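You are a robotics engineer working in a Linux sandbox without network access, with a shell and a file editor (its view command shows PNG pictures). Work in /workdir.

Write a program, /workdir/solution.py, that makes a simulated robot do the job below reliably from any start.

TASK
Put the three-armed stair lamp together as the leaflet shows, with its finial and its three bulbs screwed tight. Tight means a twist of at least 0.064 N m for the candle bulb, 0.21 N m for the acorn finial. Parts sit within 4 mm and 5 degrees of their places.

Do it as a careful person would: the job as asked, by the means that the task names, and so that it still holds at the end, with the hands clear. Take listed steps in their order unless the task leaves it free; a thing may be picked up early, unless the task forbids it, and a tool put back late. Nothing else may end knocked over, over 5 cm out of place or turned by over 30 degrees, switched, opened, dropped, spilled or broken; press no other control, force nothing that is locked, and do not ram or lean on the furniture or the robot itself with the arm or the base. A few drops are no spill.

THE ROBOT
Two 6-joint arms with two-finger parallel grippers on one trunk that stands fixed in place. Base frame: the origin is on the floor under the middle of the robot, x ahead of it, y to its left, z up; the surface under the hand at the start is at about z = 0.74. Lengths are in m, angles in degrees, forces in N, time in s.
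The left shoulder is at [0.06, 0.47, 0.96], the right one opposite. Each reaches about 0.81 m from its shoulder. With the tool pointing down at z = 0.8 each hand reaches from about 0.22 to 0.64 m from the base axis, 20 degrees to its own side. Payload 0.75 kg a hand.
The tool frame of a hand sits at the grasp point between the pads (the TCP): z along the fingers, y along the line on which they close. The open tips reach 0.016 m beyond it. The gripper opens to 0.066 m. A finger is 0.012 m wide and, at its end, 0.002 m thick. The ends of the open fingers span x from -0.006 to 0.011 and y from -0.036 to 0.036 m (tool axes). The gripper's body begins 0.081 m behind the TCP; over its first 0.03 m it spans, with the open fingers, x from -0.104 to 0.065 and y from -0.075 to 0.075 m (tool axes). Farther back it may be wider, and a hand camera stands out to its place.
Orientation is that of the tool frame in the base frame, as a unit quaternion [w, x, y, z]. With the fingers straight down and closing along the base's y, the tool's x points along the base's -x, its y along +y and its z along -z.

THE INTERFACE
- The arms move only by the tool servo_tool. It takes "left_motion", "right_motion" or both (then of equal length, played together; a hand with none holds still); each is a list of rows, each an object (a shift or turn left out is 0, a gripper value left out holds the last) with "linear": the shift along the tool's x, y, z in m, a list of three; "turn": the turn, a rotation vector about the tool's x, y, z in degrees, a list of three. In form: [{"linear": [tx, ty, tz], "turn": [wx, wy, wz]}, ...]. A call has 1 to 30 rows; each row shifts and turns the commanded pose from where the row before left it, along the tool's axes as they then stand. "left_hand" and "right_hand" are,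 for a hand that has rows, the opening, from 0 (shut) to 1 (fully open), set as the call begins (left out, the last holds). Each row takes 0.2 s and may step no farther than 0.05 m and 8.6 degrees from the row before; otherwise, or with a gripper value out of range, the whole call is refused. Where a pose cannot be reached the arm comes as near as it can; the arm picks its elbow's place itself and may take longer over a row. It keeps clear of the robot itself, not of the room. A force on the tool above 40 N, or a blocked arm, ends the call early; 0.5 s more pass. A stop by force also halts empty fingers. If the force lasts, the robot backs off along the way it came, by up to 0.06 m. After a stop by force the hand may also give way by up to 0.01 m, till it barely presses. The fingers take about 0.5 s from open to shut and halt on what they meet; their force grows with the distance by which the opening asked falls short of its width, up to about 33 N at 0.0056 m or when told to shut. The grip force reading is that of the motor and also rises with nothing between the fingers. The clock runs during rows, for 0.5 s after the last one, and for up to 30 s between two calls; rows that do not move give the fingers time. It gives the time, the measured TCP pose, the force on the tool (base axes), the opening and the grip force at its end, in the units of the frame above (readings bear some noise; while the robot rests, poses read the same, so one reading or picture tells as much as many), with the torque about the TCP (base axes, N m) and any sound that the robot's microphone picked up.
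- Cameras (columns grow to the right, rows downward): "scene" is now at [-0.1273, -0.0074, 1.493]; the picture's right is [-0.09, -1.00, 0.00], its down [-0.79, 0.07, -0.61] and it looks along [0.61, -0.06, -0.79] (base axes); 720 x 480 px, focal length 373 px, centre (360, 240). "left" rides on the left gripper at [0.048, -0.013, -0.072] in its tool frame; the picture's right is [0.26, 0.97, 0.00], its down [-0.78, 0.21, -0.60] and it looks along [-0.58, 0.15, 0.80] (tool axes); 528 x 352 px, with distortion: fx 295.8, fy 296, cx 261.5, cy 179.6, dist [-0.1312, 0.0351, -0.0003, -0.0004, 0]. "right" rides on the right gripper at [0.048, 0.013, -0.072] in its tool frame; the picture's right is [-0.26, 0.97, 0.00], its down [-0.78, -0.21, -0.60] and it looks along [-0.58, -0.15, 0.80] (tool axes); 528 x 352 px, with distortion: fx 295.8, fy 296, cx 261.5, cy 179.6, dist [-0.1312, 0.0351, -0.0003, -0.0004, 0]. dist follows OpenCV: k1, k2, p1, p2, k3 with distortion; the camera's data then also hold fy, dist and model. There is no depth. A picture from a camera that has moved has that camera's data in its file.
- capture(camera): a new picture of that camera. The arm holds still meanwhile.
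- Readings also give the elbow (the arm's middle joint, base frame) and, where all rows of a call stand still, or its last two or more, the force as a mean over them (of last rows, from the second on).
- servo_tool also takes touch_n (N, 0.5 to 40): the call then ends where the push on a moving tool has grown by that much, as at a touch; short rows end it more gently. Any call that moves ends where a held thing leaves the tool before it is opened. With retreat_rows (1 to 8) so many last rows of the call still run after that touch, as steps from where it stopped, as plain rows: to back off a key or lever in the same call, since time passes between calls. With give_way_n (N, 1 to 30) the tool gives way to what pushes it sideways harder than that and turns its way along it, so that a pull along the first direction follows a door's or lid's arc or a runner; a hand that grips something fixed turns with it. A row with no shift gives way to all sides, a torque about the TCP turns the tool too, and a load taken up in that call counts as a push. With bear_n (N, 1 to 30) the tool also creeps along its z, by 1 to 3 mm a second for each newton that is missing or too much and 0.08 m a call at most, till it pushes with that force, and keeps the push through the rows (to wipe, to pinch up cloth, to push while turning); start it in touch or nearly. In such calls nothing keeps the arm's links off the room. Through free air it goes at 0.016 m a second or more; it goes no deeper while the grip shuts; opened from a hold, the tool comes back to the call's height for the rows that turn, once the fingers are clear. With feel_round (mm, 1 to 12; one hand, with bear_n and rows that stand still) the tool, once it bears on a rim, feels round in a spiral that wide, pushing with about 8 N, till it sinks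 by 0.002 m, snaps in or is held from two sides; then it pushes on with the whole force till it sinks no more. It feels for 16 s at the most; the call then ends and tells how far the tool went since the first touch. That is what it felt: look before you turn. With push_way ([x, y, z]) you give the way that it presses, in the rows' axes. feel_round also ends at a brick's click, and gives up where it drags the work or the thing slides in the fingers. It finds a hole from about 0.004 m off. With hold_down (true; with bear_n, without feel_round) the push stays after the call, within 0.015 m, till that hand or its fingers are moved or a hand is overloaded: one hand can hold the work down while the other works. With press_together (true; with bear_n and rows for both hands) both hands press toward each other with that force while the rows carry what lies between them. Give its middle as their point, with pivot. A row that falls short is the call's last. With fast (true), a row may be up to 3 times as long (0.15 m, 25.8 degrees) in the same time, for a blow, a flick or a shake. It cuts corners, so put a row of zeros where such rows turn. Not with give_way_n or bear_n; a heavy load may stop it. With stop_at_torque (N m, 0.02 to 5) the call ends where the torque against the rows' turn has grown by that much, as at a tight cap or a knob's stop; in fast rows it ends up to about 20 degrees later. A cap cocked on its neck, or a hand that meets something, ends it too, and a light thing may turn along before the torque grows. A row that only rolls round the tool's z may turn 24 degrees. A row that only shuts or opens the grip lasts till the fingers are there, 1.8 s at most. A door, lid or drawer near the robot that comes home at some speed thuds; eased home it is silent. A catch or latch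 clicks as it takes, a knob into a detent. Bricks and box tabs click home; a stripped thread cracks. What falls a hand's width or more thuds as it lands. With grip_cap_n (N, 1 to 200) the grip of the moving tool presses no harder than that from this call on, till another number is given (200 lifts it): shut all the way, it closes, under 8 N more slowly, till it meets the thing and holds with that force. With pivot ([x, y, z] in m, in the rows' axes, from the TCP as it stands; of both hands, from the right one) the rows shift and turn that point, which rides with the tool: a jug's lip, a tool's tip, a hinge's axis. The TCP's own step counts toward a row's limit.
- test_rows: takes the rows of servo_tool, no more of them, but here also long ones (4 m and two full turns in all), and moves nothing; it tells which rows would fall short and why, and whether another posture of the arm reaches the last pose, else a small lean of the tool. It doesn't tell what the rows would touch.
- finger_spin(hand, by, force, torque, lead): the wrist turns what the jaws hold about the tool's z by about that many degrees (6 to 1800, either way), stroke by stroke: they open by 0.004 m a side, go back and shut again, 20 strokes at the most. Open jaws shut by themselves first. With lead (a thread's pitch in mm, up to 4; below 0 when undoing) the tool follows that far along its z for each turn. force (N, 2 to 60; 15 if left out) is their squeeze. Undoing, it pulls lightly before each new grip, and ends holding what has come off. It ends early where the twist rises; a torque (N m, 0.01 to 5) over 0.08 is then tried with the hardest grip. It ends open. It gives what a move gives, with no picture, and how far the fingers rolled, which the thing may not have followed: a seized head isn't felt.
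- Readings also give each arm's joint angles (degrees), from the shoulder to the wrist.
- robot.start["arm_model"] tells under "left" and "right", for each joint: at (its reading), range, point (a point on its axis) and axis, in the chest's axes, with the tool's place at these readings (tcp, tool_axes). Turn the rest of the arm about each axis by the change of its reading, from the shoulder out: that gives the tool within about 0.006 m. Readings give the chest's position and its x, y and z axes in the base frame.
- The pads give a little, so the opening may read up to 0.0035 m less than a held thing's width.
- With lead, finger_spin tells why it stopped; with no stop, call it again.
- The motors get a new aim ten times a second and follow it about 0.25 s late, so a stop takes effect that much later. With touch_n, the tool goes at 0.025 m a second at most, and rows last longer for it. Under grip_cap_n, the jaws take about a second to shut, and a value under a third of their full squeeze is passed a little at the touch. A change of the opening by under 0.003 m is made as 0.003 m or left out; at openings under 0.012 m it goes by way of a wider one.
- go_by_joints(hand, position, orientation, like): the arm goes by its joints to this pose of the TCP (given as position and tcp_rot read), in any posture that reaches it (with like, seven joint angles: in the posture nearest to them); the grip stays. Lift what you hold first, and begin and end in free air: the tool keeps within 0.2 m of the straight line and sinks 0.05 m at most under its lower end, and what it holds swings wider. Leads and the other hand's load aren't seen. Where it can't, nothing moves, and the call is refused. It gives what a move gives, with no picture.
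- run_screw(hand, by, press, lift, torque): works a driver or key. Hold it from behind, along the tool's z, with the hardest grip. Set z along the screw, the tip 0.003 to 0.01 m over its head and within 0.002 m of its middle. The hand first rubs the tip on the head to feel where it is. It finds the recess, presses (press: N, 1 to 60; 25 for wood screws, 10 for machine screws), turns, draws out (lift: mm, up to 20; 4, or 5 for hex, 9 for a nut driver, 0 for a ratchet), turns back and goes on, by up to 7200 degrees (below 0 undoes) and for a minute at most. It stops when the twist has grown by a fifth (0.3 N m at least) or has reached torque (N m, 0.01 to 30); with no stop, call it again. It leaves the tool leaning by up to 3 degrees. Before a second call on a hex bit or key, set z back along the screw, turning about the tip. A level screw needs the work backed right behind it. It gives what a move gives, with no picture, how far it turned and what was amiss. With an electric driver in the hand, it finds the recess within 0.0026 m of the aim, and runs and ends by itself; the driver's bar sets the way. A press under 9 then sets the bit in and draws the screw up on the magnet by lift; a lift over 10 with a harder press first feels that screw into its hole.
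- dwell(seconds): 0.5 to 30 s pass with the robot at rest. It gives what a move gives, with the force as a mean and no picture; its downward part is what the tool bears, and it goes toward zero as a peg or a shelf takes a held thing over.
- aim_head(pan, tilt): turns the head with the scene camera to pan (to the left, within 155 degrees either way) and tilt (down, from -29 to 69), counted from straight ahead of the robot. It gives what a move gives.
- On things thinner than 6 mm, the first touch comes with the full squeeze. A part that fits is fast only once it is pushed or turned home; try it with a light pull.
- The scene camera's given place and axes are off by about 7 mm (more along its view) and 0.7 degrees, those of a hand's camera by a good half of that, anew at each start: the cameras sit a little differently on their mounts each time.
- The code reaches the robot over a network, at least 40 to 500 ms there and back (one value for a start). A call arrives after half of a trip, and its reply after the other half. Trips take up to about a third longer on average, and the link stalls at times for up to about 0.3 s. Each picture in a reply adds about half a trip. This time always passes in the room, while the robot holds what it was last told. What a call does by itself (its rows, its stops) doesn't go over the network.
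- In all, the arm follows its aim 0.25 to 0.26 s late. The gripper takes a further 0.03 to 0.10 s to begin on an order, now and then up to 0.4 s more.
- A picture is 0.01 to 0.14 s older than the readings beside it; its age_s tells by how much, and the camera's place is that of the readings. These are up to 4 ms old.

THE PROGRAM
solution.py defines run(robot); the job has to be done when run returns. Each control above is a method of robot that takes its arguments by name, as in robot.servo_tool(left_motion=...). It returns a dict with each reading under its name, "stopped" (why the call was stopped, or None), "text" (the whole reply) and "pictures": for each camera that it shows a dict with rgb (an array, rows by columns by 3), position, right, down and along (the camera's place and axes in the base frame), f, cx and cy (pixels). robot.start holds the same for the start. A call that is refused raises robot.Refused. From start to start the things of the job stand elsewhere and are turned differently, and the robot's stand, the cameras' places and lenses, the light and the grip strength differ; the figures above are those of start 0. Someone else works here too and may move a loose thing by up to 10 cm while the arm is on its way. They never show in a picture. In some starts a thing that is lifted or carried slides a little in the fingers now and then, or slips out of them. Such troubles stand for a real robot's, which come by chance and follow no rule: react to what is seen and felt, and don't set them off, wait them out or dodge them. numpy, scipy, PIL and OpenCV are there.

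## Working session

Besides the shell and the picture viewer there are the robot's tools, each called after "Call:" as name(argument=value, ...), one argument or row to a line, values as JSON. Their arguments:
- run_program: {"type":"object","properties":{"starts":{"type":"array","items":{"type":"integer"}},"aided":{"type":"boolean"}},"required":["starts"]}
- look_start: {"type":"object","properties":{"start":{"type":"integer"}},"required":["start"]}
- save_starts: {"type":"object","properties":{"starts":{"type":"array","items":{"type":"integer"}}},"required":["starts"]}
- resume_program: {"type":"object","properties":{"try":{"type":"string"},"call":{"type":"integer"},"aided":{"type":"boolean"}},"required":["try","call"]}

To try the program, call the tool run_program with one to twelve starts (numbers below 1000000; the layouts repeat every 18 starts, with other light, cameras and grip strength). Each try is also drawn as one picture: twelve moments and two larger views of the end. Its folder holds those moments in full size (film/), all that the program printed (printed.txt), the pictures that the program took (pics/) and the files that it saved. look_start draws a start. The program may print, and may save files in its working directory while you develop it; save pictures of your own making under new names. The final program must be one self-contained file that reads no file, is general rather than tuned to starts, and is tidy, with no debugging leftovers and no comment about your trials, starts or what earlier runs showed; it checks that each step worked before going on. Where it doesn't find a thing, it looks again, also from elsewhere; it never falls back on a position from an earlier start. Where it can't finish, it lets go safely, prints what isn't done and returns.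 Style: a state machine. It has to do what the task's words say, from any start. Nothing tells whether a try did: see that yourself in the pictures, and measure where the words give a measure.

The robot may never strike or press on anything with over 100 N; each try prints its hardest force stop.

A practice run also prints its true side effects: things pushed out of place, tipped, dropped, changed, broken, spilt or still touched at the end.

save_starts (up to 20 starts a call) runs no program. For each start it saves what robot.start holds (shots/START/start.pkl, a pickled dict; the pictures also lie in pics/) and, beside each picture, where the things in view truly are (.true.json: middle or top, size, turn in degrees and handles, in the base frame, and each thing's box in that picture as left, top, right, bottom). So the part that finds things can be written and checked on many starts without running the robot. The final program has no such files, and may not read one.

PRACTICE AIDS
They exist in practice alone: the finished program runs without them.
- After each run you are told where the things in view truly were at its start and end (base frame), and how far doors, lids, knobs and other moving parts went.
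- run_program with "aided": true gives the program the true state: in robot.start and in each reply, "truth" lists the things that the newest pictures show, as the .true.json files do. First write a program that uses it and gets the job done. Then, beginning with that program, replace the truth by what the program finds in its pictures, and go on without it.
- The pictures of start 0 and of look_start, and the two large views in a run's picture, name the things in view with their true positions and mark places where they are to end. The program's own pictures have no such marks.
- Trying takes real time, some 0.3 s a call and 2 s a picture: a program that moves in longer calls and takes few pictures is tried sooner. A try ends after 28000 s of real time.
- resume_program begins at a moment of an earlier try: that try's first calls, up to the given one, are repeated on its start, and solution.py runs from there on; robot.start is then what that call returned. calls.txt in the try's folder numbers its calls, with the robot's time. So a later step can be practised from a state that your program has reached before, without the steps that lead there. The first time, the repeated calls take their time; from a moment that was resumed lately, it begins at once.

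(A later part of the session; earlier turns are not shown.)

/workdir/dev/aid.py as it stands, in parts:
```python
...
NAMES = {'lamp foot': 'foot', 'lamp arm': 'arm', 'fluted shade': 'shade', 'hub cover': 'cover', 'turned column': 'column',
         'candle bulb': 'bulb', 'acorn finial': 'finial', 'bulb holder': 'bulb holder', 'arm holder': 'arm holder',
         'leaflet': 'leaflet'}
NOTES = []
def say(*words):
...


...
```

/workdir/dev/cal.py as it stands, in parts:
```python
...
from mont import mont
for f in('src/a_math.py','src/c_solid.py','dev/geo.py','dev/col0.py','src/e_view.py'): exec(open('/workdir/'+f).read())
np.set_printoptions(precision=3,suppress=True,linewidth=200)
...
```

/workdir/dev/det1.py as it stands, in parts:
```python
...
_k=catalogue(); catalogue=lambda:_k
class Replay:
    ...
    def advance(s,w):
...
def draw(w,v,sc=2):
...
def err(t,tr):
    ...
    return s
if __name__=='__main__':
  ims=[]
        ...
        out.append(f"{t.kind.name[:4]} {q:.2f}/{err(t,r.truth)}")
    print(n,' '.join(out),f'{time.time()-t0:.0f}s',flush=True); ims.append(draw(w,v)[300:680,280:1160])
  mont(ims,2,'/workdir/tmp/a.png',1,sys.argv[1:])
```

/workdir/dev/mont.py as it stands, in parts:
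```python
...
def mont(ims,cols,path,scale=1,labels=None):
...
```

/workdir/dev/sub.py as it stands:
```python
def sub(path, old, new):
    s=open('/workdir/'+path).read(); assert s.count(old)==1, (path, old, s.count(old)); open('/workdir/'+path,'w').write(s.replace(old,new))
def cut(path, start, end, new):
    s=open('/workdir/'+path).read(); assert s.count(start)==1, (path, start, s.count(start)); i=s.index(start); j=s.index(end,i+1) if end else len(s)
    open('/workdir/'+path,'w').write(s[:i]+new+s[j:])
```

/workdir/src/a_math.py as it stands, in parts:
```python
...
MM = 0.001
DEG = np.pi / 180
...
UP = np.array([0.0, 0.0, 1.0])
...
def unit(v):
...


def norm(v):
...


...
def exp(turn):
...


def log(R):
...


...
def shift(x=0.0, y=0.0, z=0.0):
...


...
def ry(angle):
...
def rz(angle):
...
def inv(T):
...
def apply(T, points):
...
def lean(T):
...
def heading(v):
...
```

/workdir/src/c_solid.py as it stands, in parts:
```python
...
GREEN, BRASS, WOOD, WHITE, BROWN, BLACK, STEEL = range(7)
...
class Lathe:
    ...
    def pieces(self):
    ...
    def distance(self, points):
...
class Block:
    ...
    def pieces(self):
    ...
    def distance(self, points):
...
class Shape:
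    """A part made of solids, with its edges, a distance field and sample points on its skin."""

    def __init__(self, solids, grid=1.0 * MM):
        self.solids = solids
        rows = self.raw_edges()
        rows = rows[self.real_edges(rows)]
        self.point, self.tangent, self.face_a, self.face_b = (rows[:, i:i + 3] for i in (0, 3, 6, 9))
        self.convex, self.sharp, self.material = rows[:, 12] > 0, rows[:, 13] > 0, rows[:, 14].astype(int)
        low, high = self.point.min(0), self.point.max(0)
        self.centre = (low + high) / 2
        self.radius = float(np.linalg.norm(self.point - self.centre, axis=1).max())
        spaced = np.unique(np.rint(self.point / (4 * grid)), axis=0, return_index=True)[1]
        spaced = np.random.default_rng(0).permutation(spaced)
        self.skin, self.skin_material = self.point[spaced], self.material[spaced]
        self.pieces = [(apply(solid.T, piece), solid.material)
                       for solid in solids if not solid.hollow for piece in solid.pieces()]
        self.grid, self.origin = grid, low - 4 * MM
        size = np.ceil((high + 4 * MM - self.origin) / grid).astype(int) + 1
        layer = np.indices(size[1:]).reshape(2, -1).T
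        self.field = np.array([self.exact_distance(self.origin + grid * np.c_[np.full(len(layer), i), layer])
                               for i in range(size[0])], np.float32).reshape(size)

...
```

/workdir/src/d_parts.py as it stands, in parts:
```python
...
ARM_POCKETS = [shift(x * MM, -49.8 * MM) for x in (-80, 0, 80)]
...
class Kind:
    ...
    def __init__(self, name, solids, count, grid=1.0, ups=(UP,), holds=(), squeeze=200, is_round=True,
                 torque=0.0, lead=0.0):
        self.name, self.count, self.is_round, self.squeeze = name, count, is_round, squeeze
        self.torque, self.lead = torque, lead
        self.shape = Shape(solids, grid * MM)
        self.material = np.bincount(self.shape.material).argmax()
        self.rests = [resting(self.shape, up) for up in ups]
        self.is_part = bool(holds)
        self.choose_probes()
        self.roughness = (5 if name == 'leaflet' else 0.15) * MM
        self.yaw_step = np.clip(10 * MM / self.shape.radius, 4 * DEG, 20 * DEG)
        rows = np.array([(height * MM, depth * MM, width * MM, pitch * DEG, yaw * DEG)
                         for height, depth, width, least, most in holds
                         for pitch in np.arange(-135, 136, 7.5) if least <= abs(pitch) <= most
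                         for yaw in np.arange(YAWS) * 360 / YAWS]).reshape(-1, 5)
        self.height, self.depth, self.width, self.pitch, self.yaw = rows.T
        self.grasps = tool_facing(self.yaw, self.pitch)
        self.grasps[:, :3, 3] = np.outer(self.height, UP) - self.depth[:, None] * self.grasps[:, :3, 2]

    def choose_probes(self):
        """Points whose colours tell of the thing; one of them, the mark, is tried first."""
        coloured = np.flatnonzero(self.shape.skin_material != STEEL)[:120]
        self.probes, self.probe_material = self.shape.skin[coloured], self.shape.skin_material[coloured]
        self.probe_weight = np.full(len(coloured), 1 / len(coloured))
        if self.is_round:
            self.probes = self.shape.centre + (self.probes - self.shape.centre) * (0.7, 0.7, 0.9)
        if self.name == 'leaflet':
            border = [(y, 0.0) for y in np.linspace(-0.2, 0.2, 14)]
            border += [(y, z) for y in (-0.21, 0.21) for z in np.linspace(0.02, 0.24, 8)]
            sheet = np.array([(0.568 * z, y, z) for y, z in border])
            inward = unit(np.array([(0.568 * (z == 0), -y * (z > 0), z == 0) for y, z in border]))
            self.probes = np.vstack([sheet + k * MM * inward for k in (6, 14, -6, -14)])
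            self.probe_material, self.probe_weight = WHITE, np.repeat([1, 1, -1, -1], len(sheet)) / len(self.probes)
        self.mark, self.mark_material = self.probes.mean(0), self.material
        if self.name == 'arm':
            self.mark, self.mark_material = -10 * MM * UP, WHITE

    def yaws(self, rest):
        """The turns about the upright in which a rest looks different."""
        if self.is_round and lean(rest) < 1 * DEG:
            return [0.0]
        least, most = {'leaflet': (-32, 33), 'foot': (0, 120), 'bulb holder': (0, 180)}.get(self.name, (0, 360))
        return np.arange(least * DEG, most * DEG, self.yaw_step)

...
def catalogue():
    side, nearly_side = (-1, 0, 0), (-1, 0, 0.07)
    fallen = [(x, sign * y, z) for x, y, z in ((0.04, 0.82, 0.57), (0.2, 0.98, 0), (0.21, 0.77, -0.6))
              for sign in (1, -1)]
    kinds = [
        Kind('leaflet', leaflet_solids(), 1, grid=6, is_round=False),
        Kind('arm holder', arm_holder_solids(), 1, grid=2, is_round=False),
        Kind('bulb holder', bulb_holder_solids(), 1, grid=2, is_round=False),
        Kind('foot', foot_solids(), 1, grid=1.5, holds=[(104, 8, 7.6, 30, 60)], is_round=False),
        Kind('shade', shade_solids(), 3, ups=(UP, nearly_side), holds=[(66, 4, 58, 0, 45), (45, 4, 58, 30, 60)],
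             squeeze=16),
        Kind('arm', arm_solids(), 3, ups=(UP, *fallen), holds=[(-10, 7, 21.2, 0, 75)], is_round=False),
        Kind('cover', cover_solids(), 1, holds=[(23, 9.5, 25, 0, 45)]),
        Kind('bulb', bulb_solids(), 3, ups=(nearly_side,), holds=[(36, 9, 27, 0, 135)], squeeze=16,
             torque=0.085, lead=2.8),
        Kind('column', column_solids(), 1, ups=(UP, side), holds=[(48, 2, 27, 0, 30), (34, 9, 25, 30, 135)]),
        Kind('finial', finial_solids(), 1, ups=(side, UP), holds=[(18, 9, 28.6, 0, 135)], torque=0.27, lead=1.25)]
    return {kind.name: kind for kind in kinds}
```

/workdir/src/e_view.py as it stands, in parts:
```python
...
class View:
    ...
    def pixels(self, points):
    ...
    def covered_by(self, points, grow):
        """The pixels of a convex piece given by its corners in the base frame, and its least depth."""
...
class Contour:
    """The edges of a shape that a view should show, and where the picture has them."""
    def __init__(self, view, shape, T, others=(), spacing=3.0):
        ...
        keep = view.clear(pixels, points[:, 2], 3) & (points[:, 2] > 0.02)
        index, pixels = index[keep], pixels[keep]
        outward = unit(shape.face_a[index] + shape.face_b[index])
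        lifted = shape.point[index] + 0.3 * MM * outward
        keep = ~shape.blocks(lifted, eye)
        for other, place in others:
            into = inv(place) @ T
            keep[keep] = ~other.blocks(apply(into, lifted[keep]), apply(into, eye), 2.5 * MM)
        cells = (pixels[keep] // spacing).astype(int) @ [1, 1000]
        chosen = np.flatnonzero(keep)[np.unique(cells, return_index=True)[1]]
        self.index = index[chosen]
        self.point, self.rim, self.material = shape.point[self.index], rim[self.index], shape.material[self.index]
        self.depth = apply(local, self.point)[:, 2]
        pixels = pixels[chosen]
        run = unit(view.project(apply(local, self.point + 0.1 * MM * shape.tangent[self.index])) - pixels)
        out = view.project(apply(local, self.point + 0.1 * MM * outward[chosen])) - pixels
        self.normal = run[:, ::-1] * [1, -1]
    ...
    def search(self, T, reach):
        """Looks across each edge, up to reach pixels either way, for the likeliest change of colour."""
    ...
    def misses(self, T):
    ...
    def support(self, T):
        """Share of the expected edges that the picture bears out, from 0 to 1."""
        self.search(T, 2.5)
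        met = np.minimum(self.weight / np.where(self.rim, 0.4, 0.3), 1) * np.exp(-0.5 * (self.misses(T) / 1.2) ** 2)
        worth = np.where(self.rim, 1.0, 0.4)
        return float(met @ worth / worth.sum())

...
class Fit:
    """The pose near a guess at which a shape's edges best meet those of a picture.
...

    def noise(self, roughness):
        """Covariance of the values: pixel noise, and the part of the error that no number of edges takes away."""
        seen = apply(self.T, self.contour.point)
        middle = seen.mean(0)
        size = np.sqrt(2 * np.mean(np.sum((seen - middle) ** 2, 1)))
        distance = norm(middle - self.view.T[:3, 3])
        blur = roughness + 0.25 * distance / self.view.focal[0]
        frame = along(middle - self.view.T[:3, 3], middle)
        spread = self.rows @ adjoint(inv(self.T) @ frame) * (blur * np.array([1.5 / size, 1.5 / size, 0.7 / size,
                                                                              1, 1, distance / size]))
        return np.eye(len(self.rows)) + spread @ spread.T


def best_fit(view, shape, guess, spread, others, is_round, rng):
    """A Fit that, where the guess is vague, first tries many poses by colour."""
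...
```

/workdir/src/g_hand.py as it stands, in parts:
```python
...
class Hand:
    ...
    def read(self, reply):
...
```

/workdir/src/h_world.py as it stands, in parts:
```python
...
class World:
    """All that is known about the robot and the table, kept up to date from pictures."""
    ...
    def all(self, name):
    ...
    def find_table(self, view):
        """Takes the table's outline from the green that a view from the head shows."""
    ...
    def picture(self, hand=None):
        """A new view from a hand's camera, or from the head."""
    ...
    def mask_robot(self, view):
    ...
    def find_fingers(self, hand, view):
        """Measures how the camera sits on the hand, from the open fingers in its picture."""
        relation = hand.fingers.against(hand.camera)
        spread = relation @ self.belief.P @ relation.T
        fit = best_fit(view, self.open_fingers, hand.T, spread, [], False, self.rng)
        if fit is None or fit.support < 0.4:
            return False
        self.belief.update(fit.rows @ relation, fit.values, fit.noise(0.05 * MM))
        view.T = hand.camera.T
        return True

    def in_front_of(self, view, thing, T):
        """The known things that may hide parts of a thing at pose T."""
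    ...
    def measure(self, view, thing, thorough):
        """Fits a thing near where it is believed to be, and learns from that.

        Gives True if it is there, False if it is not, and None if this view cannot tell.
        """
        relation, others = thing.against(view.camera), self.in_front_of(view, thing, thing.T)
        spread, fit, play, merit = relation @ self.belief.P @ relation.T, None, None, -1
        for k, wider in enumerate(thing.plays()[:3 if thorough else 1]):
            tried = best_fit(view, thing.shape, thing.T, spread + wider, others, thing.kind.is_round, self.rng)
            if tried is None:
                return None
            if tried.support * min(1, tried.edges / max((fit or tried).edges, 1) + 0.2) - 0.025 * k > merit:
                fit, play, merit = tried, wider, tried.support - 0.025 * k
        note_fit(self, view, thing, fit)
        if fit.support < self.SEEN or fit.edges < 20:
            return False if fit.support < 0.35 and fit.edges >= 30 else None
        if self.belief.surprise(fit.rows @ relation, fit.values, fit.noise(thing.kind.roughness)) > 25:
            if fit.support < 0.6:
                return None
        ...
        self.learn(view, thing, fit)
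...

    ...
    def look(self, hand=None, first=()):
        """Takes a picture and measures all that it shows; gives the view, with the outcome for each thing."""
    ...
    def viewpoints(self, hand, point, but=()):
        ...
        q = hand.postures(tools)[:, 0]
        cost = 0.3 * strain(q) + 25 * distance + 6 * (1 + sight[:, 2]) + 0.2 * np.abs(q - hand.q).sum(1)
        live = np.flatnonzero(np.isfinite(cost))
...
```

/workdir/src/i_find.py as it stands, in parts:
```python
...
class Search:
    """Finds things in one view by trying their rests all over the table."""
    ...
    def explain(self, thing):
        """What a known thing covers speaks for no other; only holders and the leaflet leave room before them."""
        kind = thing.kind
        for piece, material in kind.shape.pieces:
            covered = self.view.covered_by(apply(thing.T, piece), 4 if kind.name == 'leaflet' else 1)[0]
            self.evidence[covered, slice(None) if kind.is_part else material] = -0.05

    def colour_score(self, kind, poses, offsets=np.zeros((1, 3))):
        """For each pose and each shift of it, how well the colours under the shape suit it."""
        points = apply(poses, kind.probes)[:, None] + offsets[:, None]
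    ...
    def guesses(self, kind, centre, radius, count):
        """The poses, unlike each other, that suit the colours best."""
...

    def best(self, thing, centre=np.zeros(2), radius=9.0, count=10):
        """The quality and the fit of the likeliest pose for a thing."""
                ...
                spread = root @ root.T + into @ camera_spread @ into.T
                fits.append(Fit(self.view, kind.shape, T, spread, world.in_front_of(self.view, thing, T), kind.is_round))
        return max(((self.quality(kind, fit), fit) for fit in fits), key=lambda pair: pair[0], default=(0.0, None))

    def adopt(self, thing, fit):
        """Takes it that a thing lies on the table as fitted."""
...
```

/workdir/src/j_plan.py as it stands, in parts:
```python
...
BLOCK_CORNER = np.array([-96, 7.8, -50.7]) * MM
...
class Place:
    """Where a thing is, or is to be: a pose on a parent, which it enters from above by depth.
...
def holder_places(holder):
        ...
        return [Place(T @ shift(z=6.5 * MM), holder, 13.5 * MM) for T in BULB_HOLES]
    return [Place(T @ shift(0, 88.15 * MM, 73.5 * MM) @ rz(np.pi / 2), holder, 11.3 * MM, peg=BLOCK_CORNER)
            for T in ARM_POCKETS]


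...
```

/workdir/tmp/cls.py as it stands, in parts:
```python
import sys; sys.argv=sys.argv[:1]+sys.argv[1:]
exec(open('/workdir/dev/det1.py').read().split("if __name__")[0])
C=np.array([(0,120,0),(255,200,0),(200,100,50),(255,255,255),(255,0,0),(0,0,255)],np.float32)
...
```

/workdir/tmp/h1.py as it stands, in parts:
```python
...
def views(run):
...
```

View /workdir/tmp/a.png

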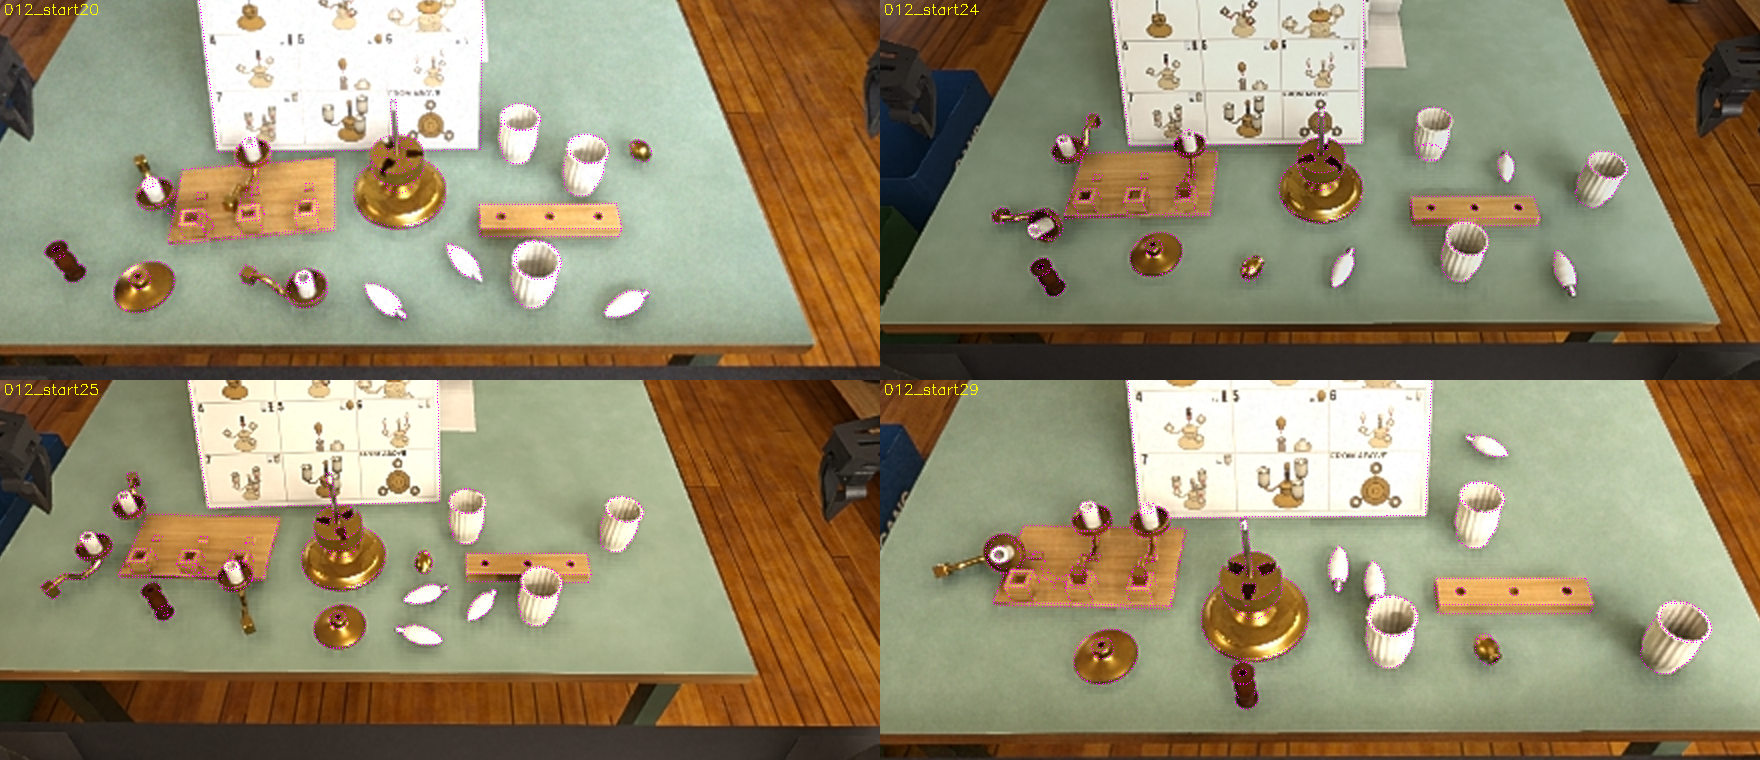

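```bash
cd /workdir && python3 - <<'E'
exec(open('/workdir/dev/sub.py').read())
sub('src/d_parts.py',"""        if self.name == 'leaflet':
            border""","""        elif self.name == 'arm':
            around = self.probes[:, None] + np.mgrid[-3:4, -3:4, -3:4].reshape(3, -1).T * MM
            self.probes = around[np.arange(len(around)), np.argmin(self.shape.distance(around), 1)]
        elif self.name == 'leaflet':
            border""")
sub('src/i_find.py',"""        kind = thing.kind
        for piece, material in kind.shape.pieces:
            covered = self.view.covered_by(apply(thing.T, piece), 4 if kind.name == 'leaflet' else 1)[0]
            self.evidence[covered, slice(None) if kind.is_part else material] = -0.05
""","""        kind = thing.kind
        covered = np.any([self.view.covered_by(apply(thing.T, piece), 4 if kind.name == 'leaflet' else 1)[0]
                          for piece in kind.shape.pieces], 0)
        if kind.material == WOOD:
            self.evidence[covered, BRASS] -= 0.6 * np.maximum(self.evidence[covered, WOOD], 0)
        self.evidence[covered, slice(None) if kind.is_part else kind.material] = -0.05
""")
sub('src/c_solid.py',"""        self.pieces = [(apply(solid.T, piece), solid.material)
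                       for solid in solids if not solid.hollow for piece in solid.pieces()]
""","""        self.pieces = [apply(solid.T, piece) for solid in solids if not solid.hollow for piece in solid.pieces()]
""")
sub('src/e_view.py',"""        cells = (pixels[keep] // spacing)""","""        spacing = np.clip(0.2 * view.focal[0] * shape.radius / norm(eye - shape.centre), 1.5, spacing)
        cells = (pixels[keep] // spacing)""")
sub('src/i_find.py',"""    def adopt(self, thing, fit):""","""    def find(self, thing, least, centre=np.zeros(2), radius=9.0):
        \"\"\"Adopts the likeliest pose for a thing, if its quality is at least so high.\"\"\"
        quality, fit = self.best(thing, centre, radius)
        say('find', thing.kind.name, self.world.things.index(thing), quality, fit and apply(fit.T, thing.shape.centre) / MM)
        if quality > least:
            self.adopt(thing, fit)
        return thing.known

    def adopt(self, thing, fit):""")
E
cat > dev/det2.py <<'E'
# det2.py RUN... : scene detection, then the close looks of an x4 run
exec(open('/workdir/dev/det1.py').read().split("if __name__")[0])
ims=[];labs=[]
for n in sys.argv[1:]:
    r=Replay(n); w=World(r); t0=time.time(); r.advance(w); v=w.picture(); w.mask_robot(v); w.find_table(v); s=Search(w,v)
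    for t in w.things: s.find(t,.4)
    print(n,'scene',' '.join(f"{t.kind.name[:4]} {err(t,r.truth)}" for t in w.things)); tr=r.truth
    looks={x[1]:x for x in r.L['notes'] if x[0]=='look'}; views={x[1]:x[2].split() for x in r.L['notes'] if x[0]=='say' and x[2].startswith('view')}
    out=[]
    while (cam:=r.advance(w)):
        h=w.hands[cam=='right']; c=r.at+1
        if c not in views: w.find_fingers(h,w.picture(h)); continue
        i,name,T,_=next(x for x in looks[c][4] if x[0]==int(views[c][-2])); p=apply(T,_k[name].shape.centre)
        t=min(w.all(name),key=lambda t:norm(t.middle-p) if t.known else .1); old=t.middle if t.known else p
        t.known=False; v=w.look(h); s=Search(w,v); q,fit=s.best(t,old,.05)
        if q>.3: s.adopt(t,fit)
        out.append(f"{name[:4]} {q:.2f}|{fit.support if fit else 0:.2f}/{err(t,tr)}")
        if q<.7 or '-a' in sys.argv: ims.append(draw(w,v,1)[::-1,::-1]); labs.append(f'{n[-2:]}:{c} {out[-1]}')
        if name=='arm' and t.known:
            U=inv(w.all('arm holder')[0].T)@t.T
            if abs(U[2,3]-.073)<.01 and abs(abs(U[1,3])-.04)<.02: out.append(f"HOLDER{np.round(U[:3,3]*1e3,1)}{np.round(log(rz(-heading(U[:3,0]))[:3,:3]@U[:3,:3])/DEG,1)}{heading(U[:3,0])/DEG:.0f}")
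    print('   close',' '.join(out),f'{time.time()-t0:.0f}s',flush=True)
if ims: mont(ims[:16],4,f'/workdir/tmp/{"ab"[sys.argv[1][-2:]>"25"]}.png',.9,labs)
E
(timeout 560 python3 dev/det2.py 012_start{18,20,21,24,25} > tmp/o1 & timeout 560  python3 dev/det2.py 012_start{26,28,29,32,33} > tmp/o2; wait; cat tmp/o1 tmp/o2)
```

```text
012_start18 scene leaf ? arm  12 bulb 17 foot 15 shad 20 shad 23 shad 20 arm 11[2,4] arm 17[2,-1] arm 16[3,2] cove 10 bulb 14 bulb 11 bulb 13 colu 8 fini 13
   close arm 0.70|0.60/12[1,6] colu 0.49|0.26/10 arm 0.90|0.78/10[1,1] arm 0.75|0.76/9[1,-1] HOLDER[ 0.6 41.9 75.9][ 0.6  2.  -0. ]90 cove 0.46|0.19/13 foot 0.80|0.85/10 shad 0.00|0.00/- shad 0.85|0.81/5 bulb 1.05|0.90/4 shad 0.23|0.16/- fini 0.99|0.83/4 bulb 1.03|0.84/4 bulb 1.05|0.89/2 21s
012_start20 scene leaf ? arm  9 bulb ? foot 8 shad 9 shad 9 shad 9 arm 8[-1,2] arm 9[-1,2] arm - cove 7 bulb 7 bulb 6 bulb 8 colu 22 fini 12
   close colu 0.85|0.89/6 arm 0.57|0.49/9[-0,1] cove 0.96|0.87/6 arm 0.73|0.69/6[0,1] HOLDER[ 0.9 54.9 70.3][ 0.8  0.4 -0. ]71 arm 0.80|0.72/6[-0,0] bulb 1.03|0.85/5 foot 0.81|0.87/6 fini 1.01|0.86/4 bulb 1.04|0.89/5 shad 0.09|0.11/- shad 0.14|0.08/- shad 0.76|0.73/5 bulb 1.02|0.81/4 20s
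012_start21 scene leaf ? arm  3 bulb 10 foot 7 shad 14 shad 9 shad 13 arm 18[-0,-2] arm 1[0,2] arm 7[-0,-1] cove 4 bulb 7 bulb 10 bulb 12 colu 2 fini 7
   close arm 0.79|0.73/9[0,2] colu 0.89|0.85/3 arm 0.78|0.74/3[0,-0] HOLDER[ 0.3 41.8 76.3][ 0.5  2.8 -0. ]90 arm 0.79|0.78/1[-0,-1] HOLDER[80.1 42.2 75.1][ 0.4  2.3 -0. ]90 cove 0.92|0.87/1 shad -0.07|0.07/- shad 0.18|0.27/- bulb 1.01|0.83/4 bulb 1.02|0.87/3 fini 0.97|0.84/4 shad 0.00|0.00/- bulb 1.02|0.86/3 foot 0.88|0.85/1 21s
012_start24 scene leaf ? arm  5 bulb 1 foot 3 shad 18 shad 3 shad 1 arm 6[1,2] arm 7[0,-2] arm 7[-1,1] cove 5 bulb 5 bulb 4 bulb 2 colu 6 fini 4
   close arm 0.81|0.77/7[0,-1] arm 0.66|0.54/9[0,8] colu 0.87|0.89/6 cove 0.45|0.15/13 arm 0.68|0.74/7[-0,-1] HOLDER[80.6 42.9 74.3][ 0.6  2.1 -0. ]90 fini 0.95|0.84/6 shad 0.00|0.00/- bulb 1.03|0.84/3 bulb 0.99|0.88/3 shad 0.11|0.21/- shad 0.00|0.00/- bulb 0.98|0.82/2 foot 0.86|0.88/2 20s
012_start25 scene leaf ? arm  6 bulb ? foot 6 shad 2 shad 3 shad 2 arm 7[3,3] arm 8[-1,3] arm 7[-0,2] cove 4 bulb 2 bulb 4 bulb 1 colu 6 fini 3
   close arm 0.78|0.73/7[1,3] HOLDER[-153.1  -38.5   67.4][ 2.1  1.6 -0. ]61 arm 0.78|0.73/4[1,2] colu 0.93|0.93/4 arm 0.79|0.75/3[0,0] foot 0.83|0.88/3 cove 0.48|0.20/4 shad 0.05|0.10/- shad 0.09|0.26/- bulb 0.93|0.84/8 shad 0.29|0.19/- bulb 0.98|0.89/7 fini 1.01|0.87/6 bulb 1.01|0.88/7 21s
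012_start26 scene leaf ? arm  3 bulb 4 foot 1 shad 3 shad 4 shad 4 arm 18[-1,-1] arm 16[1,1] arm 10[-0,-6] cove 3 bulb 5 bulb 5 bulb 2 colu 23 fini 7
   close arm 0.58|0.49/8[-1,-7] colu 0.80|0.85/2 arm 0.77|0.76/5[0,-0] HOLDER[ 0.4 42.5 74.9][ 0.6  2.6 -0. ]90 arm 0.75|0.75/5[0,-0] HOLDER[80.3 42.5 74.7][ 0.5  2.7 -0. ]90 cove 0.94|0.91/3 foot 0.78|0.86/2 bulb 1.05|0.87/1 shad 0.03|0.18/- shad 0.19|0.22/- bulb 1.03|0.86/3 shad 0.00|0.00/- bulb 0.99|0.79/5 fini 0.97|0.79/4 20s
012_start28 scene leaf ? arm  11 bulb 13 foot 14 shad 16 shad 17 shad 15 arm 10[1,0] arm 14[-2,2] arm 21[-1,5] cove 11 bulb 11 bulb 13 bulb 13 colu - fini 10
   close arm 0.83|0.73/12[1,1] arm 0.56|0.49/18[-0,3] arm 0.72|0.69/15[-0,0] cove 0.49|0.22/21 colu 0.92|0.85/16 shad 0.03|0.08/- bulb 1.05|0.91/7 bulb 1.04|0.88/11 shad 0.85|0.84/11 bulb 1.04|0.89/6 shad 0.20|0.12/- fini 1.00|0.86/14 foot 0.90|0.90/13 20s
012_start29 scene leaf ? arm  3 bulb 5 foot 3 shad 5 shad 5 shad 5 arm 17[-1,-2] arm 4[-1,1] arm 4[-0,-0] cove 3 bulb 5 bulb 7 bulb 4 colu 4 fini 8
   close arm 0.76|0.78/3[-1,-0] arm 0.75|0.73/4[-1,-0] HOLDER[ 0.3 42.5 75.4][ 0.3  2.9 -0. ]90 cove 0.94|0.87/2 arm 0.76|0.76/3[-1,-0] HOLDER[80.6 42.6 74.4][ 0.3  3.  -0. ]90 colu 0.80|0.90/3 foot 0.89|0.92/2 shad 0.00|0.00/- bulb 1.07|0.94/8 shad 0.19|0.11/- fini 1.02|0.88/2 shad 0.17|0.13/- bulb 1.02|0.86/4 bulb 1.02|0.87/4 21s
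012_start32 scene leaf ? arm  10 bulb 8 foot 9 shad 9 shad 6 shad 9 arm 11[1,2] arm 25[-0,-2] arm 15[-3,-7] cove 7 bulb 6 bulb 9 bulb 9 colu 10 fini 11
   close colu 0.85|0.90/8 arm 0.68|0.66/13[0,4] arm 0.78|0.76/9[1,-0] HOLDER[ 0.2 42.7 74.6][ 0.6  2.8 -0. ]90 cove 0.49|0.19/10 arm 0.62|0.65/8[1,-0] bulb 1.01|0.83/7 bulb 1.03|0.83/8 shad 0.03|0.11/- bulb 1.08|0.97/9 fini 0.98|0.87/6 shad 0.00|0.00/- shad 0.09|0.12/- foot 0.91|0.89/4 21s
012_start33 scene leaf ? arm  4 bulb 12 foot 10 shad 35 shad 11 shad 14 arm 5[0,2] arm 10[1,-0] arm 7[-2,-4] cove 6 bulb 18 bulb 10 bulb 8 colu 25 fini 9
   close colu 0.72|0.73/17 arm 0.73|0.65/10[0,4] arm 0.74|0.75/13[-0,2] HOLDER[ 0.1 42.7 75.3][ 0.1  3.2 -0. ]90 cove 0.91|0.87/7 arm 0.78|0.72/9[0,-1] foot 0.87|0.86/9 bulb 1.04|0.85/7 shad 0.15|0.13/- shad 0.18|0.11/- bulb 1.05|0.88/3 shad 0.09|0.11/- bulb 1.05|0.89/4 fini 0.97|0.81/4 21s
```

```bash
cd /workdir && python3 - <<'E'
exec(open('/workdir/dev/sub.py').read())
cut('src/d_parts.py',"        coloured = np.flatnonzero(self.shape.skin_material != STEEL)[:120]","    def yaws(","""        coloured = np.flatnonzero(self.shape.skin_material != STEEL)[:120]
        around = self.shape.skin[coloured, None] + np.mgrid[-2:3, -2:3, -2:3].reshape(3, -1).T * MM
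        self.probes = around[np.arange(len(around)), np.argmin(self.shape.distance(around), 1)]
        self.probe_material = self.shape.skin_material[coloured]
        self.probe_weight = np.full(len(coloured), 1 / len(coloured))
        self.mark = self.probes[np.argmin(np.linalg.norm(self.probes - self.shape.centre, axis=1))]
        self.mark_material = self.material
        if self.name == 'arm':
            self.mark, self.mark_material = -10 * MM * UP, WHITE
        if self.name == 'leaflet':
            border = [(y, 0.0) for y in np.linspace(-0.2, 0.2, 14)]
            border += [(y, z) for y in (-0.21, 0.21) for z in np.linspace(0.02, 0.24, 8)]
            sheet = np.array([(0.568 * z, y, z) for y, z in border])
            inward = unit(np.array([(0.568 * (z == 0), -y * (z > 0), z == 0) for y, z in border]))
            self.probes = np.vstack([sheet + k * MM * inward for k in (6, 14, -6, -14)])
            self.probe_material, self.probe_weight = WHITE, np.repeat([1, 1, -1, -1], len(sheet)) / len(self.probes)
            self.mark = self.probes.mean(0)

""")
sub('src/i_find.py',"""                fits.append(Fit(self.view, kind.shape, T, spread, world.in_front_of(self.view, thing, T), kind.is_round))
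""","""                others = world.in_front_of(self.view, thing, T)
                fits.append(best_fit(self.view, kind.shape, T, spread, others, kind.is_round, world.rng))
""")
sub('src/i_find.py',"radius=9.0, count=10","radius=9.0, count=8")
sub('src/j_plan.py',"""    return [Place(T @ shift(0, 88.15 * MM, 73.5 * MM) @ rz(np.pi / 2), holder, 11.3 * MM, peg=BLOCK_CORNER)
            for T in ARM_POCKETS]""","""    return [Place(T @ shift(0, 90.5 * MM, 75 * MM) @ rz(np.pi / 2) @ ry(2.8 * DEG), holder, 6 * MM, peg=BLOCK_CORNER)
            for T in ARM_POCKETS]""")
sub('dev/det2.py',"if abs(U[2,3]-.073)<.01 and","if 0 and")
E
(timeout 560 python3 dev/det2.py 012_start{18,20,21,24,25} > tmp/o1 & timeout 560  python3 dev/det2.py 012_start{26,28,29,32,33} > tmp/o2; wait; cat tmp/o1 tmp/o2)
```

```text
012_start18 scene leaf ? arm  14 bulb 18 foot 16 shad 21 shad 24 shad 22 arm 12[3,3] arm 15[2,-2] arm 17[2,1] cove 11 bulb 14 bulb 15 bulb 12 colu 10 fini 15
   close arm 0.87|0.75/9[2,3] colu 0.86|0.88/4 arm 0.90|0.78/12[1,1] arm 0.76|0.77/10[1,-1] cove 0.93|0.89/7 foot 0.78|0.73/11 shad 0.58|0.61/9 shad 0.90|0.81/3 bulb 1.05|0.89/3 shad 0.75|0.69/2 fini 1.00|0.84/3 bulb 1.03|0.85/3 bulb 1.06|0.91/4 33s
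012_start20 scene leaf ? arm  7 bulb ? foot 5 shad 6 shad 6 shad 7 arm 6[-1,2] arm 6[-1,3] arm - cove 5 bulb 5 bulb 4 bulb 6 colu 20 fini 7
   close colu 0.85|0.89/5 arm 0.90|0.76/5[-0,1] cove 0.99|0.87/4 arm 0.74|0.69/4[0,1] arm 0.83|0.75/5[0,0] bulb 1.03|0.85/3 foot 0.84|0.87/5 fini 1.01|0.86/3 bulb 1.05|0.89/4 shad 0.58|0.57/4 shad -0.01|0.23/- shad 0.81|0.73/4 bulb 1.02|0.82/3 31s
012_start21 scene leaf ? arm  2 bulb 9 foot 5 shad 8 shad 14 shad 14 arm 17[0,-2] arm 3[0,2] arm 3[0,-0] cove 3 bulb 6 bulb 10 bulb 11 colu 4 fini 7
   close arm 0.81|0.74/4[0,3] colu 0.87|0.86/3 arm 0.79|0.77/3[0,-1] arm 0.79|0.78/2[-0,-1] cove 0.95|0.89/2 shad 0.58|0.61/6 shad 0.60|0.59/5 bulb 1.02|0.84/4 bulb 1.03|0.88/2 fini 0.99|0.84/3 shad 0.55|0.62/2 bulb 1.05|0.90/3 foot 0.88|0.86/2 30s
012_start24 scene leaf ? arm  6 bulb 3 foot 1 shad 17 shad 3 shad 19 arm 7[2,3] arm 8[0,-2] arm 3[-0,1] cove 6 bulb 7 bulb 4 bulb 4 colu 7 fini 6
   close arm 0.81|0.78/6[0,-1] arm 0.90|0.81/3[0,0] colu 0.85|0.90/5 cove 0.93|0.87/4 arm 0.67|0.74/4[-1,-1] fini 0.96|0.85/3 shad 0.54|0.59/4 bulb 1.02|0.83/1 bulb 1.00|0.89/4 shad 0.62|0.60/3 shad 0.00|0.00/- bulb 0.99|0.84/2 foot 0.91|0.88/3 25s
012_start25 scene leaf ? arm  4 bulb ? foot 4 shad 1 shad 1 shad 2 arm 5[1,1] arm 6[0,1] arm 4[-1,2] cove 3 bulb 3 bulb 4 bulb 2 colu 25 fini 3
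   close arm 0.80|0.74/7[1,3] arm 0.79|0.79/5[1,2] colu 0.92|0.93/5 arm 0.77|0.76/4[0,1] foot 0.87|0.88/5 cove 0.93|0.86/4 shad 0.55|0.59/9 shad 0.56|0.62/10 bulb 0.92|0.85/11 shad 0.78|0.80/9 bulb 0.98|0.90/10 fini 1.04|0.91/9 bulb 1.01|0.88/9 27s
012_start26 scene leaf ? arm  3 bulb 3 foot 1 shad 3 shad 3 shad 3 arm 17[-0,-1] arm 17[1,1] arm 10[-0,-6] cove 3 bulb 5 bulb 5 bulb 2 colu 4 fini 6
   close arm 0.56|0.52/6[-2,-3] colu 0.80|0.87/2 arm 0.78|0.76/4[0,-0] arm 0.79|0.78/3[-0,-0] cove 0.96|0.92/3 foot 0.83|0.87/2 bulb 1.04|0.87/2 shad 0.57|0.56/2 shad 0.63|0.58/4 bulb 1.04|0.87/3 shad 0.00|0.00/- bulb 1.01|0.82/4 fini 0.98|0.81/3 33s
012_start28 scene leaf ? arm  13 bulb 14 foot 16 shad 18 shad 19 shad 17 arm 11[1,1] arm 23[-0,4] arm 15[-1,2] cove 12 bulb 12 bulb 14 bulb 13 colu - fini 11
   close arm 0.81|0.72/12[1,1] arm 0.84|0.78/17[0,0] arm 0.76|0.76/16[0,1] cove 0.89|0.88/17 colu 0.92|0.84/18 shad 0.00|0.00/- bulb 1.05|0.91/7 bulb 1.04|0.89/11 shad 0.92|0.84/12 bulb 1.04|0.89/7 shad 0.63|0.68/12 fini 1.01|0.86/11 foot 0.91|0.90/11 28s
012_start29 scene leaf ? arm  4 bulb 6 foot 4 shad 6 shad 6 shad 7 arm 3[-0,1] arm 4[-0,1] arm 4[-1,1] cove 4 bulb 8 bulb 6 bulb 5 colu 4 fini 7
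   close arm 0.76|0.78/3[-0,-0] arm 0.78|0.75/3[-1,-0] cove 0.96|0.86/2 arm 0.77|0.77/2[-1,-0] colu 0.79|0.90/3 foot 0.90|0.92/2 shad 0.54|0.59/2 bulb 1.08|0.96/2 shad 0.55|0.58/4 fini 1.02|0.88/3 shad 0.03|0.18/- bulb 1.01|0.85/4 bulb 1.03|0.89/4 29s
012_start32 scene leaf ? arm  9 bulb 10 foot 11 shad 12 shad 9 shad 11 arm 11[1,1] arm 27[-0,-2] arm 15[-3,-6] cove 7 bulb 12 bulb 7 bulb 12 colu 9 fini 11
   close colu 0.84|0.90/7 arm 0.77|0.75/9[1,1] arm 0.78|0.76/10[1,-0] cove 0.94|0.85/6 arm 0.63|0.67/10[1,-1] bulb 1.02|0.83/8 bulb 1.04|0.84/9 shad 0.57|0.59/7 bulb 1.09|0.97/8 fini 0.99|0.88/6 shad 0.61|0.62/4 shad 0.10|0.19/- foot 0.92|0.90/5 27s
012_start33 scene leaf ? arm  5 bulb 10 foot 9 shad 10 shad 11 shad 16 arm 4[1,1] arm 7[-2,-4] arm 23[1,-1] cove 4 bulb 15 bulb 12 bulb 9 colu 27 fini 8
   close colu 0.65|0.81/8 arm 0.72|0.67/7[1,3] arm 0.76|0.75/8[-0,-0] cove 0.97|0.88/6 arm 0.79|0.72/7[0,-1] foot 0.88|0.85/7 bulb 1.05|0.86/6 shad -0.07|0.13/- shad 0.66|0.65/2 bulb 1.05|0.89/2 shad 0.64|0.64/3 bulb 1.05|0.90/4 fini 0.99|0.82/3 26s
```

View /workdir/tmp/b.png

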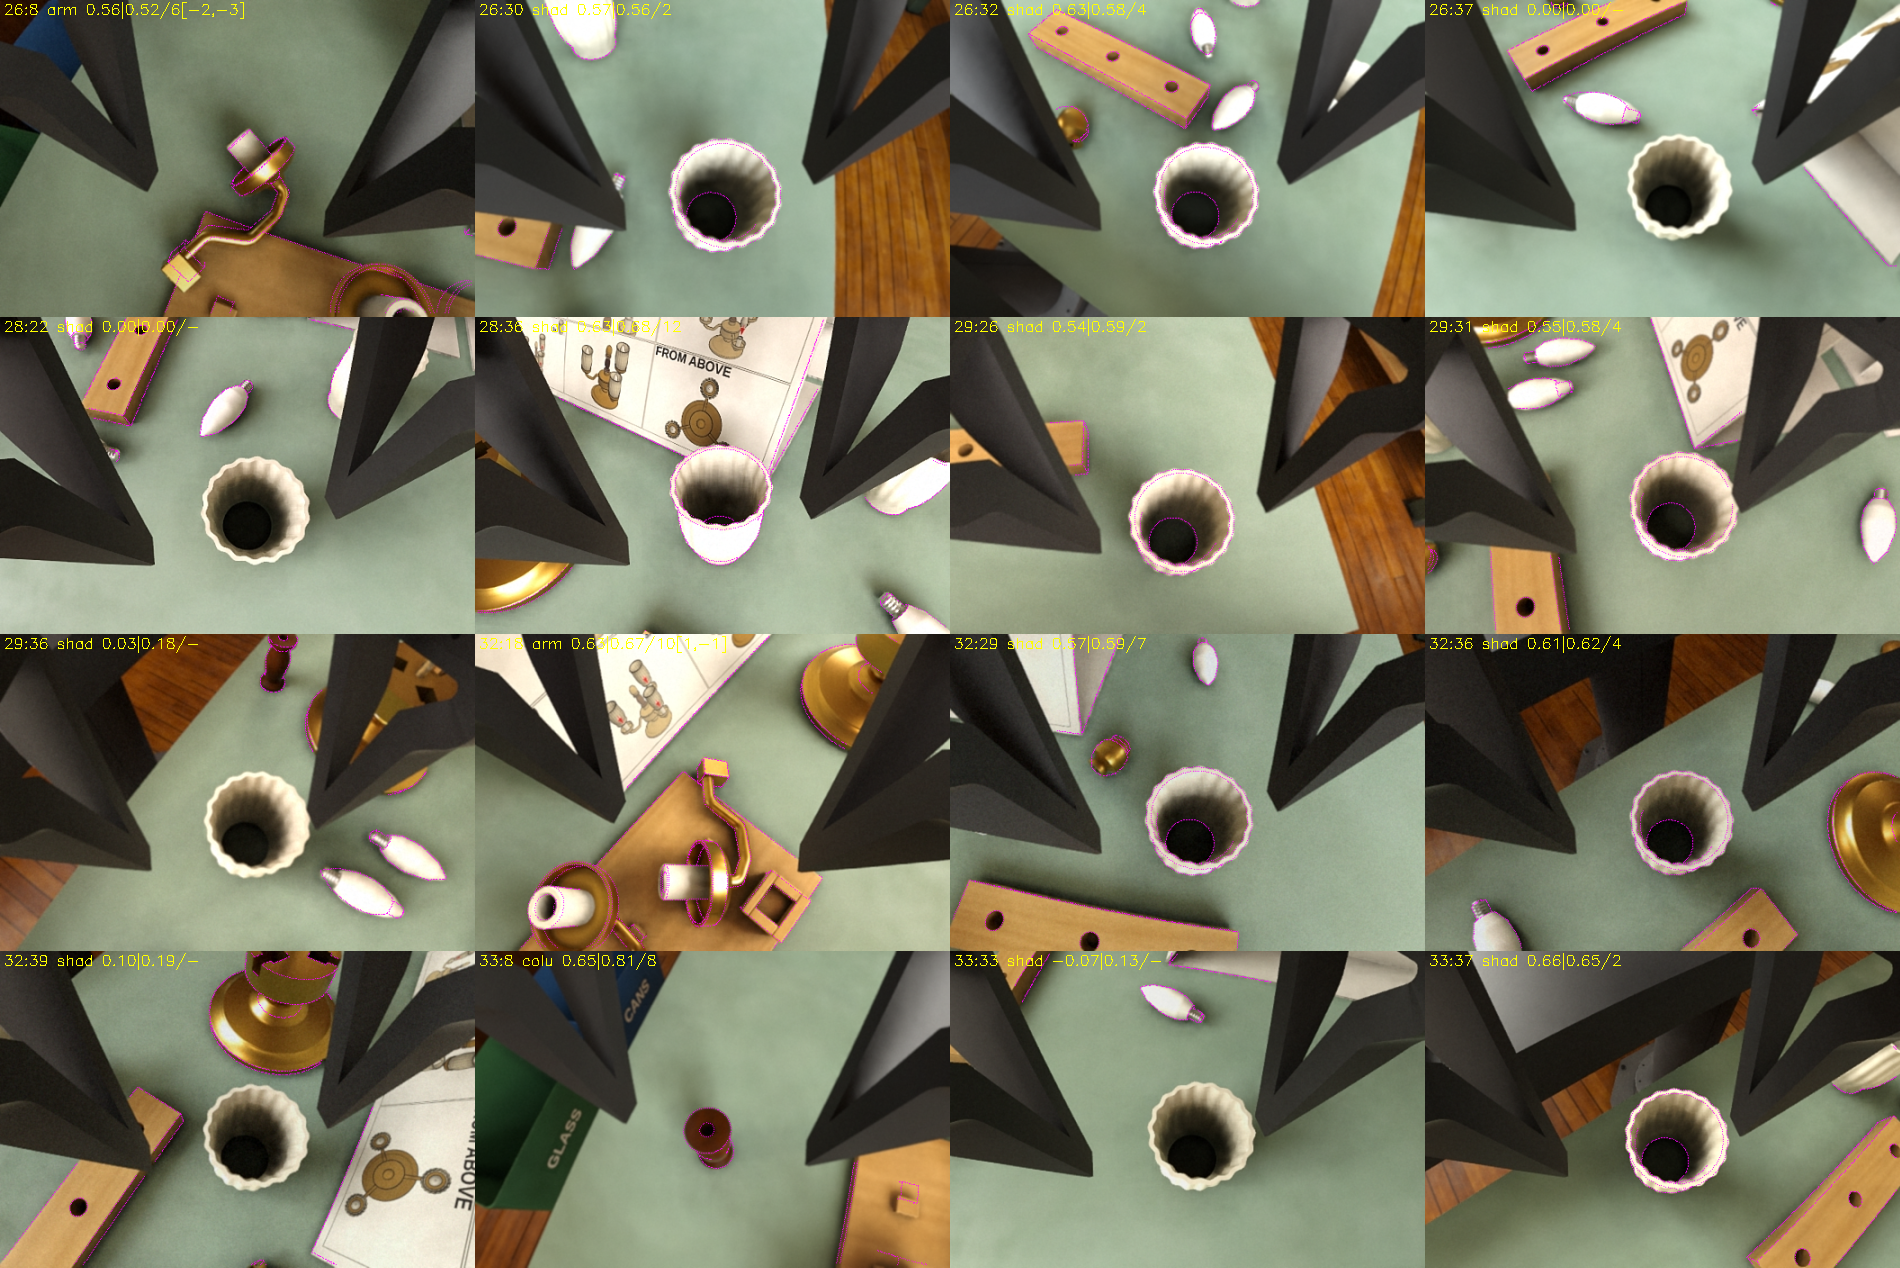

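```bash
cd /workdir && python3 - <<'E'
exec(open('/workdir/dev/sub.py').read())
sub('src/d_parts.py',"""        if self.name == 'leaflet':
            border""","""        if self.name == 'shade':
            self.mark = np.array([27, 0, 74]) * MM
        if self.name == 'leaflet':
            border""")
sub('src/d_parts.py',"""        self.roughness = (5 if name == 'leaflet' else 0.15) * MM
""","")
sub('src/d_parts.py',"self.shape = Shape(solids, grid * MM)","self.shape = Shape(solids, grid * MM, roughness * MM)")
sub('src/d_parts.py',"torque=0.0, lead=0.0):","torque=0.0, lead=0.0, roughness=0.15):")
sub('src/d_parts.py',"1, grid=6, is_round=False)","1, grid=6, is_round=False, roughness=3)")
sub('src/d_parts.py',"             squeeze=16),","             squeeze=16, roughness=0.6),")
sub('src/c_solid.py',"grid=1.0 * MM):\n        self.solids = solids","grid=1.0 * MM, roughness=0.05 * MM):\n        self.solids, self.roughness = solids, roughness")
sub('src/e_view.py',"""        self.search(T, 2.5)
        met = np.minimum(self.weight / np.where(self.rim, 0.4, 0.3), 1) * np.exp(-0.5 * (self.misses(T) / 1.2) ** 2)
""","""        allowed = np.hypot(1.2, self.shape.roughness * self.view.focal[0] / np.median(self.depth))
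        self.search(T, min(2 * allowed, 8))
        met = np.minimum(self.weight / np.where(self.rim, 0.4, 0.3), 1) * np.exp(-0.5 * (self.misses(T) / allowed) ** 2)
""")
sub('src/e_view.py',"def noise(self, roughness):","def noise(self):")
sub('src/e_view.py',"blur = roughness + 0.25","blur = self.shape.roughness + 0.25")
s=open('src/h_world.py').read().replace('fit.noise(0.05 * MM)','fit.noise()').replace('fit.noise(thing.kind.roughness)','fit.noise()'); open('src/h_world.py','w').write(s)
sub('src/h_world.py',"6 * (1 + sight[:, 2])","(np.arccos(-sight[:, 2]) / (15 * DEG) - 2.2) ** 2")
E
cat > tmp/d3.py <<'E'
exec(open('/workdir/dev/det1.py').read().split("if __name__")[0])
for n,name in (('012_start28','column'),('012_start20','arm')):
    r=Replay(n); w=World(r); r.advance(w); v=w.picture(); w.mask_robot(v); w.find_table(v); s=Search(w,v)
    for t in w.things: s.find(t,.4)
    print([x[2] for x in NOTES if x[0]=='say' and name in x[2]][-3:])
    t=w.all(name)[-1]; print([x['centre'] for x in r.truth if NAMES.get(x['name'])==name], w.all('leaflet')[0].T[:3,3])
    for T in s.guesses(t.kind,np.zeros(2),9,8): print(apply(T,t.shape.centre),round(lean(T)/DEG),round(heading(T[:3,0])/DEG),s.colour_score(t.kind,T[None]),len(Contour(v,t.shape,T,w.in_front_of(v,t,T))))
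E
python3 tmp/d3.py
```

```text
['find column 14 0.0 None']
[[0.594, 0.137, 0.77]] [0.67 0.05 0.74]
['find arm 7 0.77 [322.2  210.7  767.69]', 'find arm 8 0.66 [493.97 435.63 770.24]', 'find arm 9 0.35 [494.88 283.55 788.8 ]']
[[0.497, 0.438, 0.771], [0.506, 0.298, 0.779], [0.321, 0.212, 0.771]] [0.59 0.15 0.74]
```

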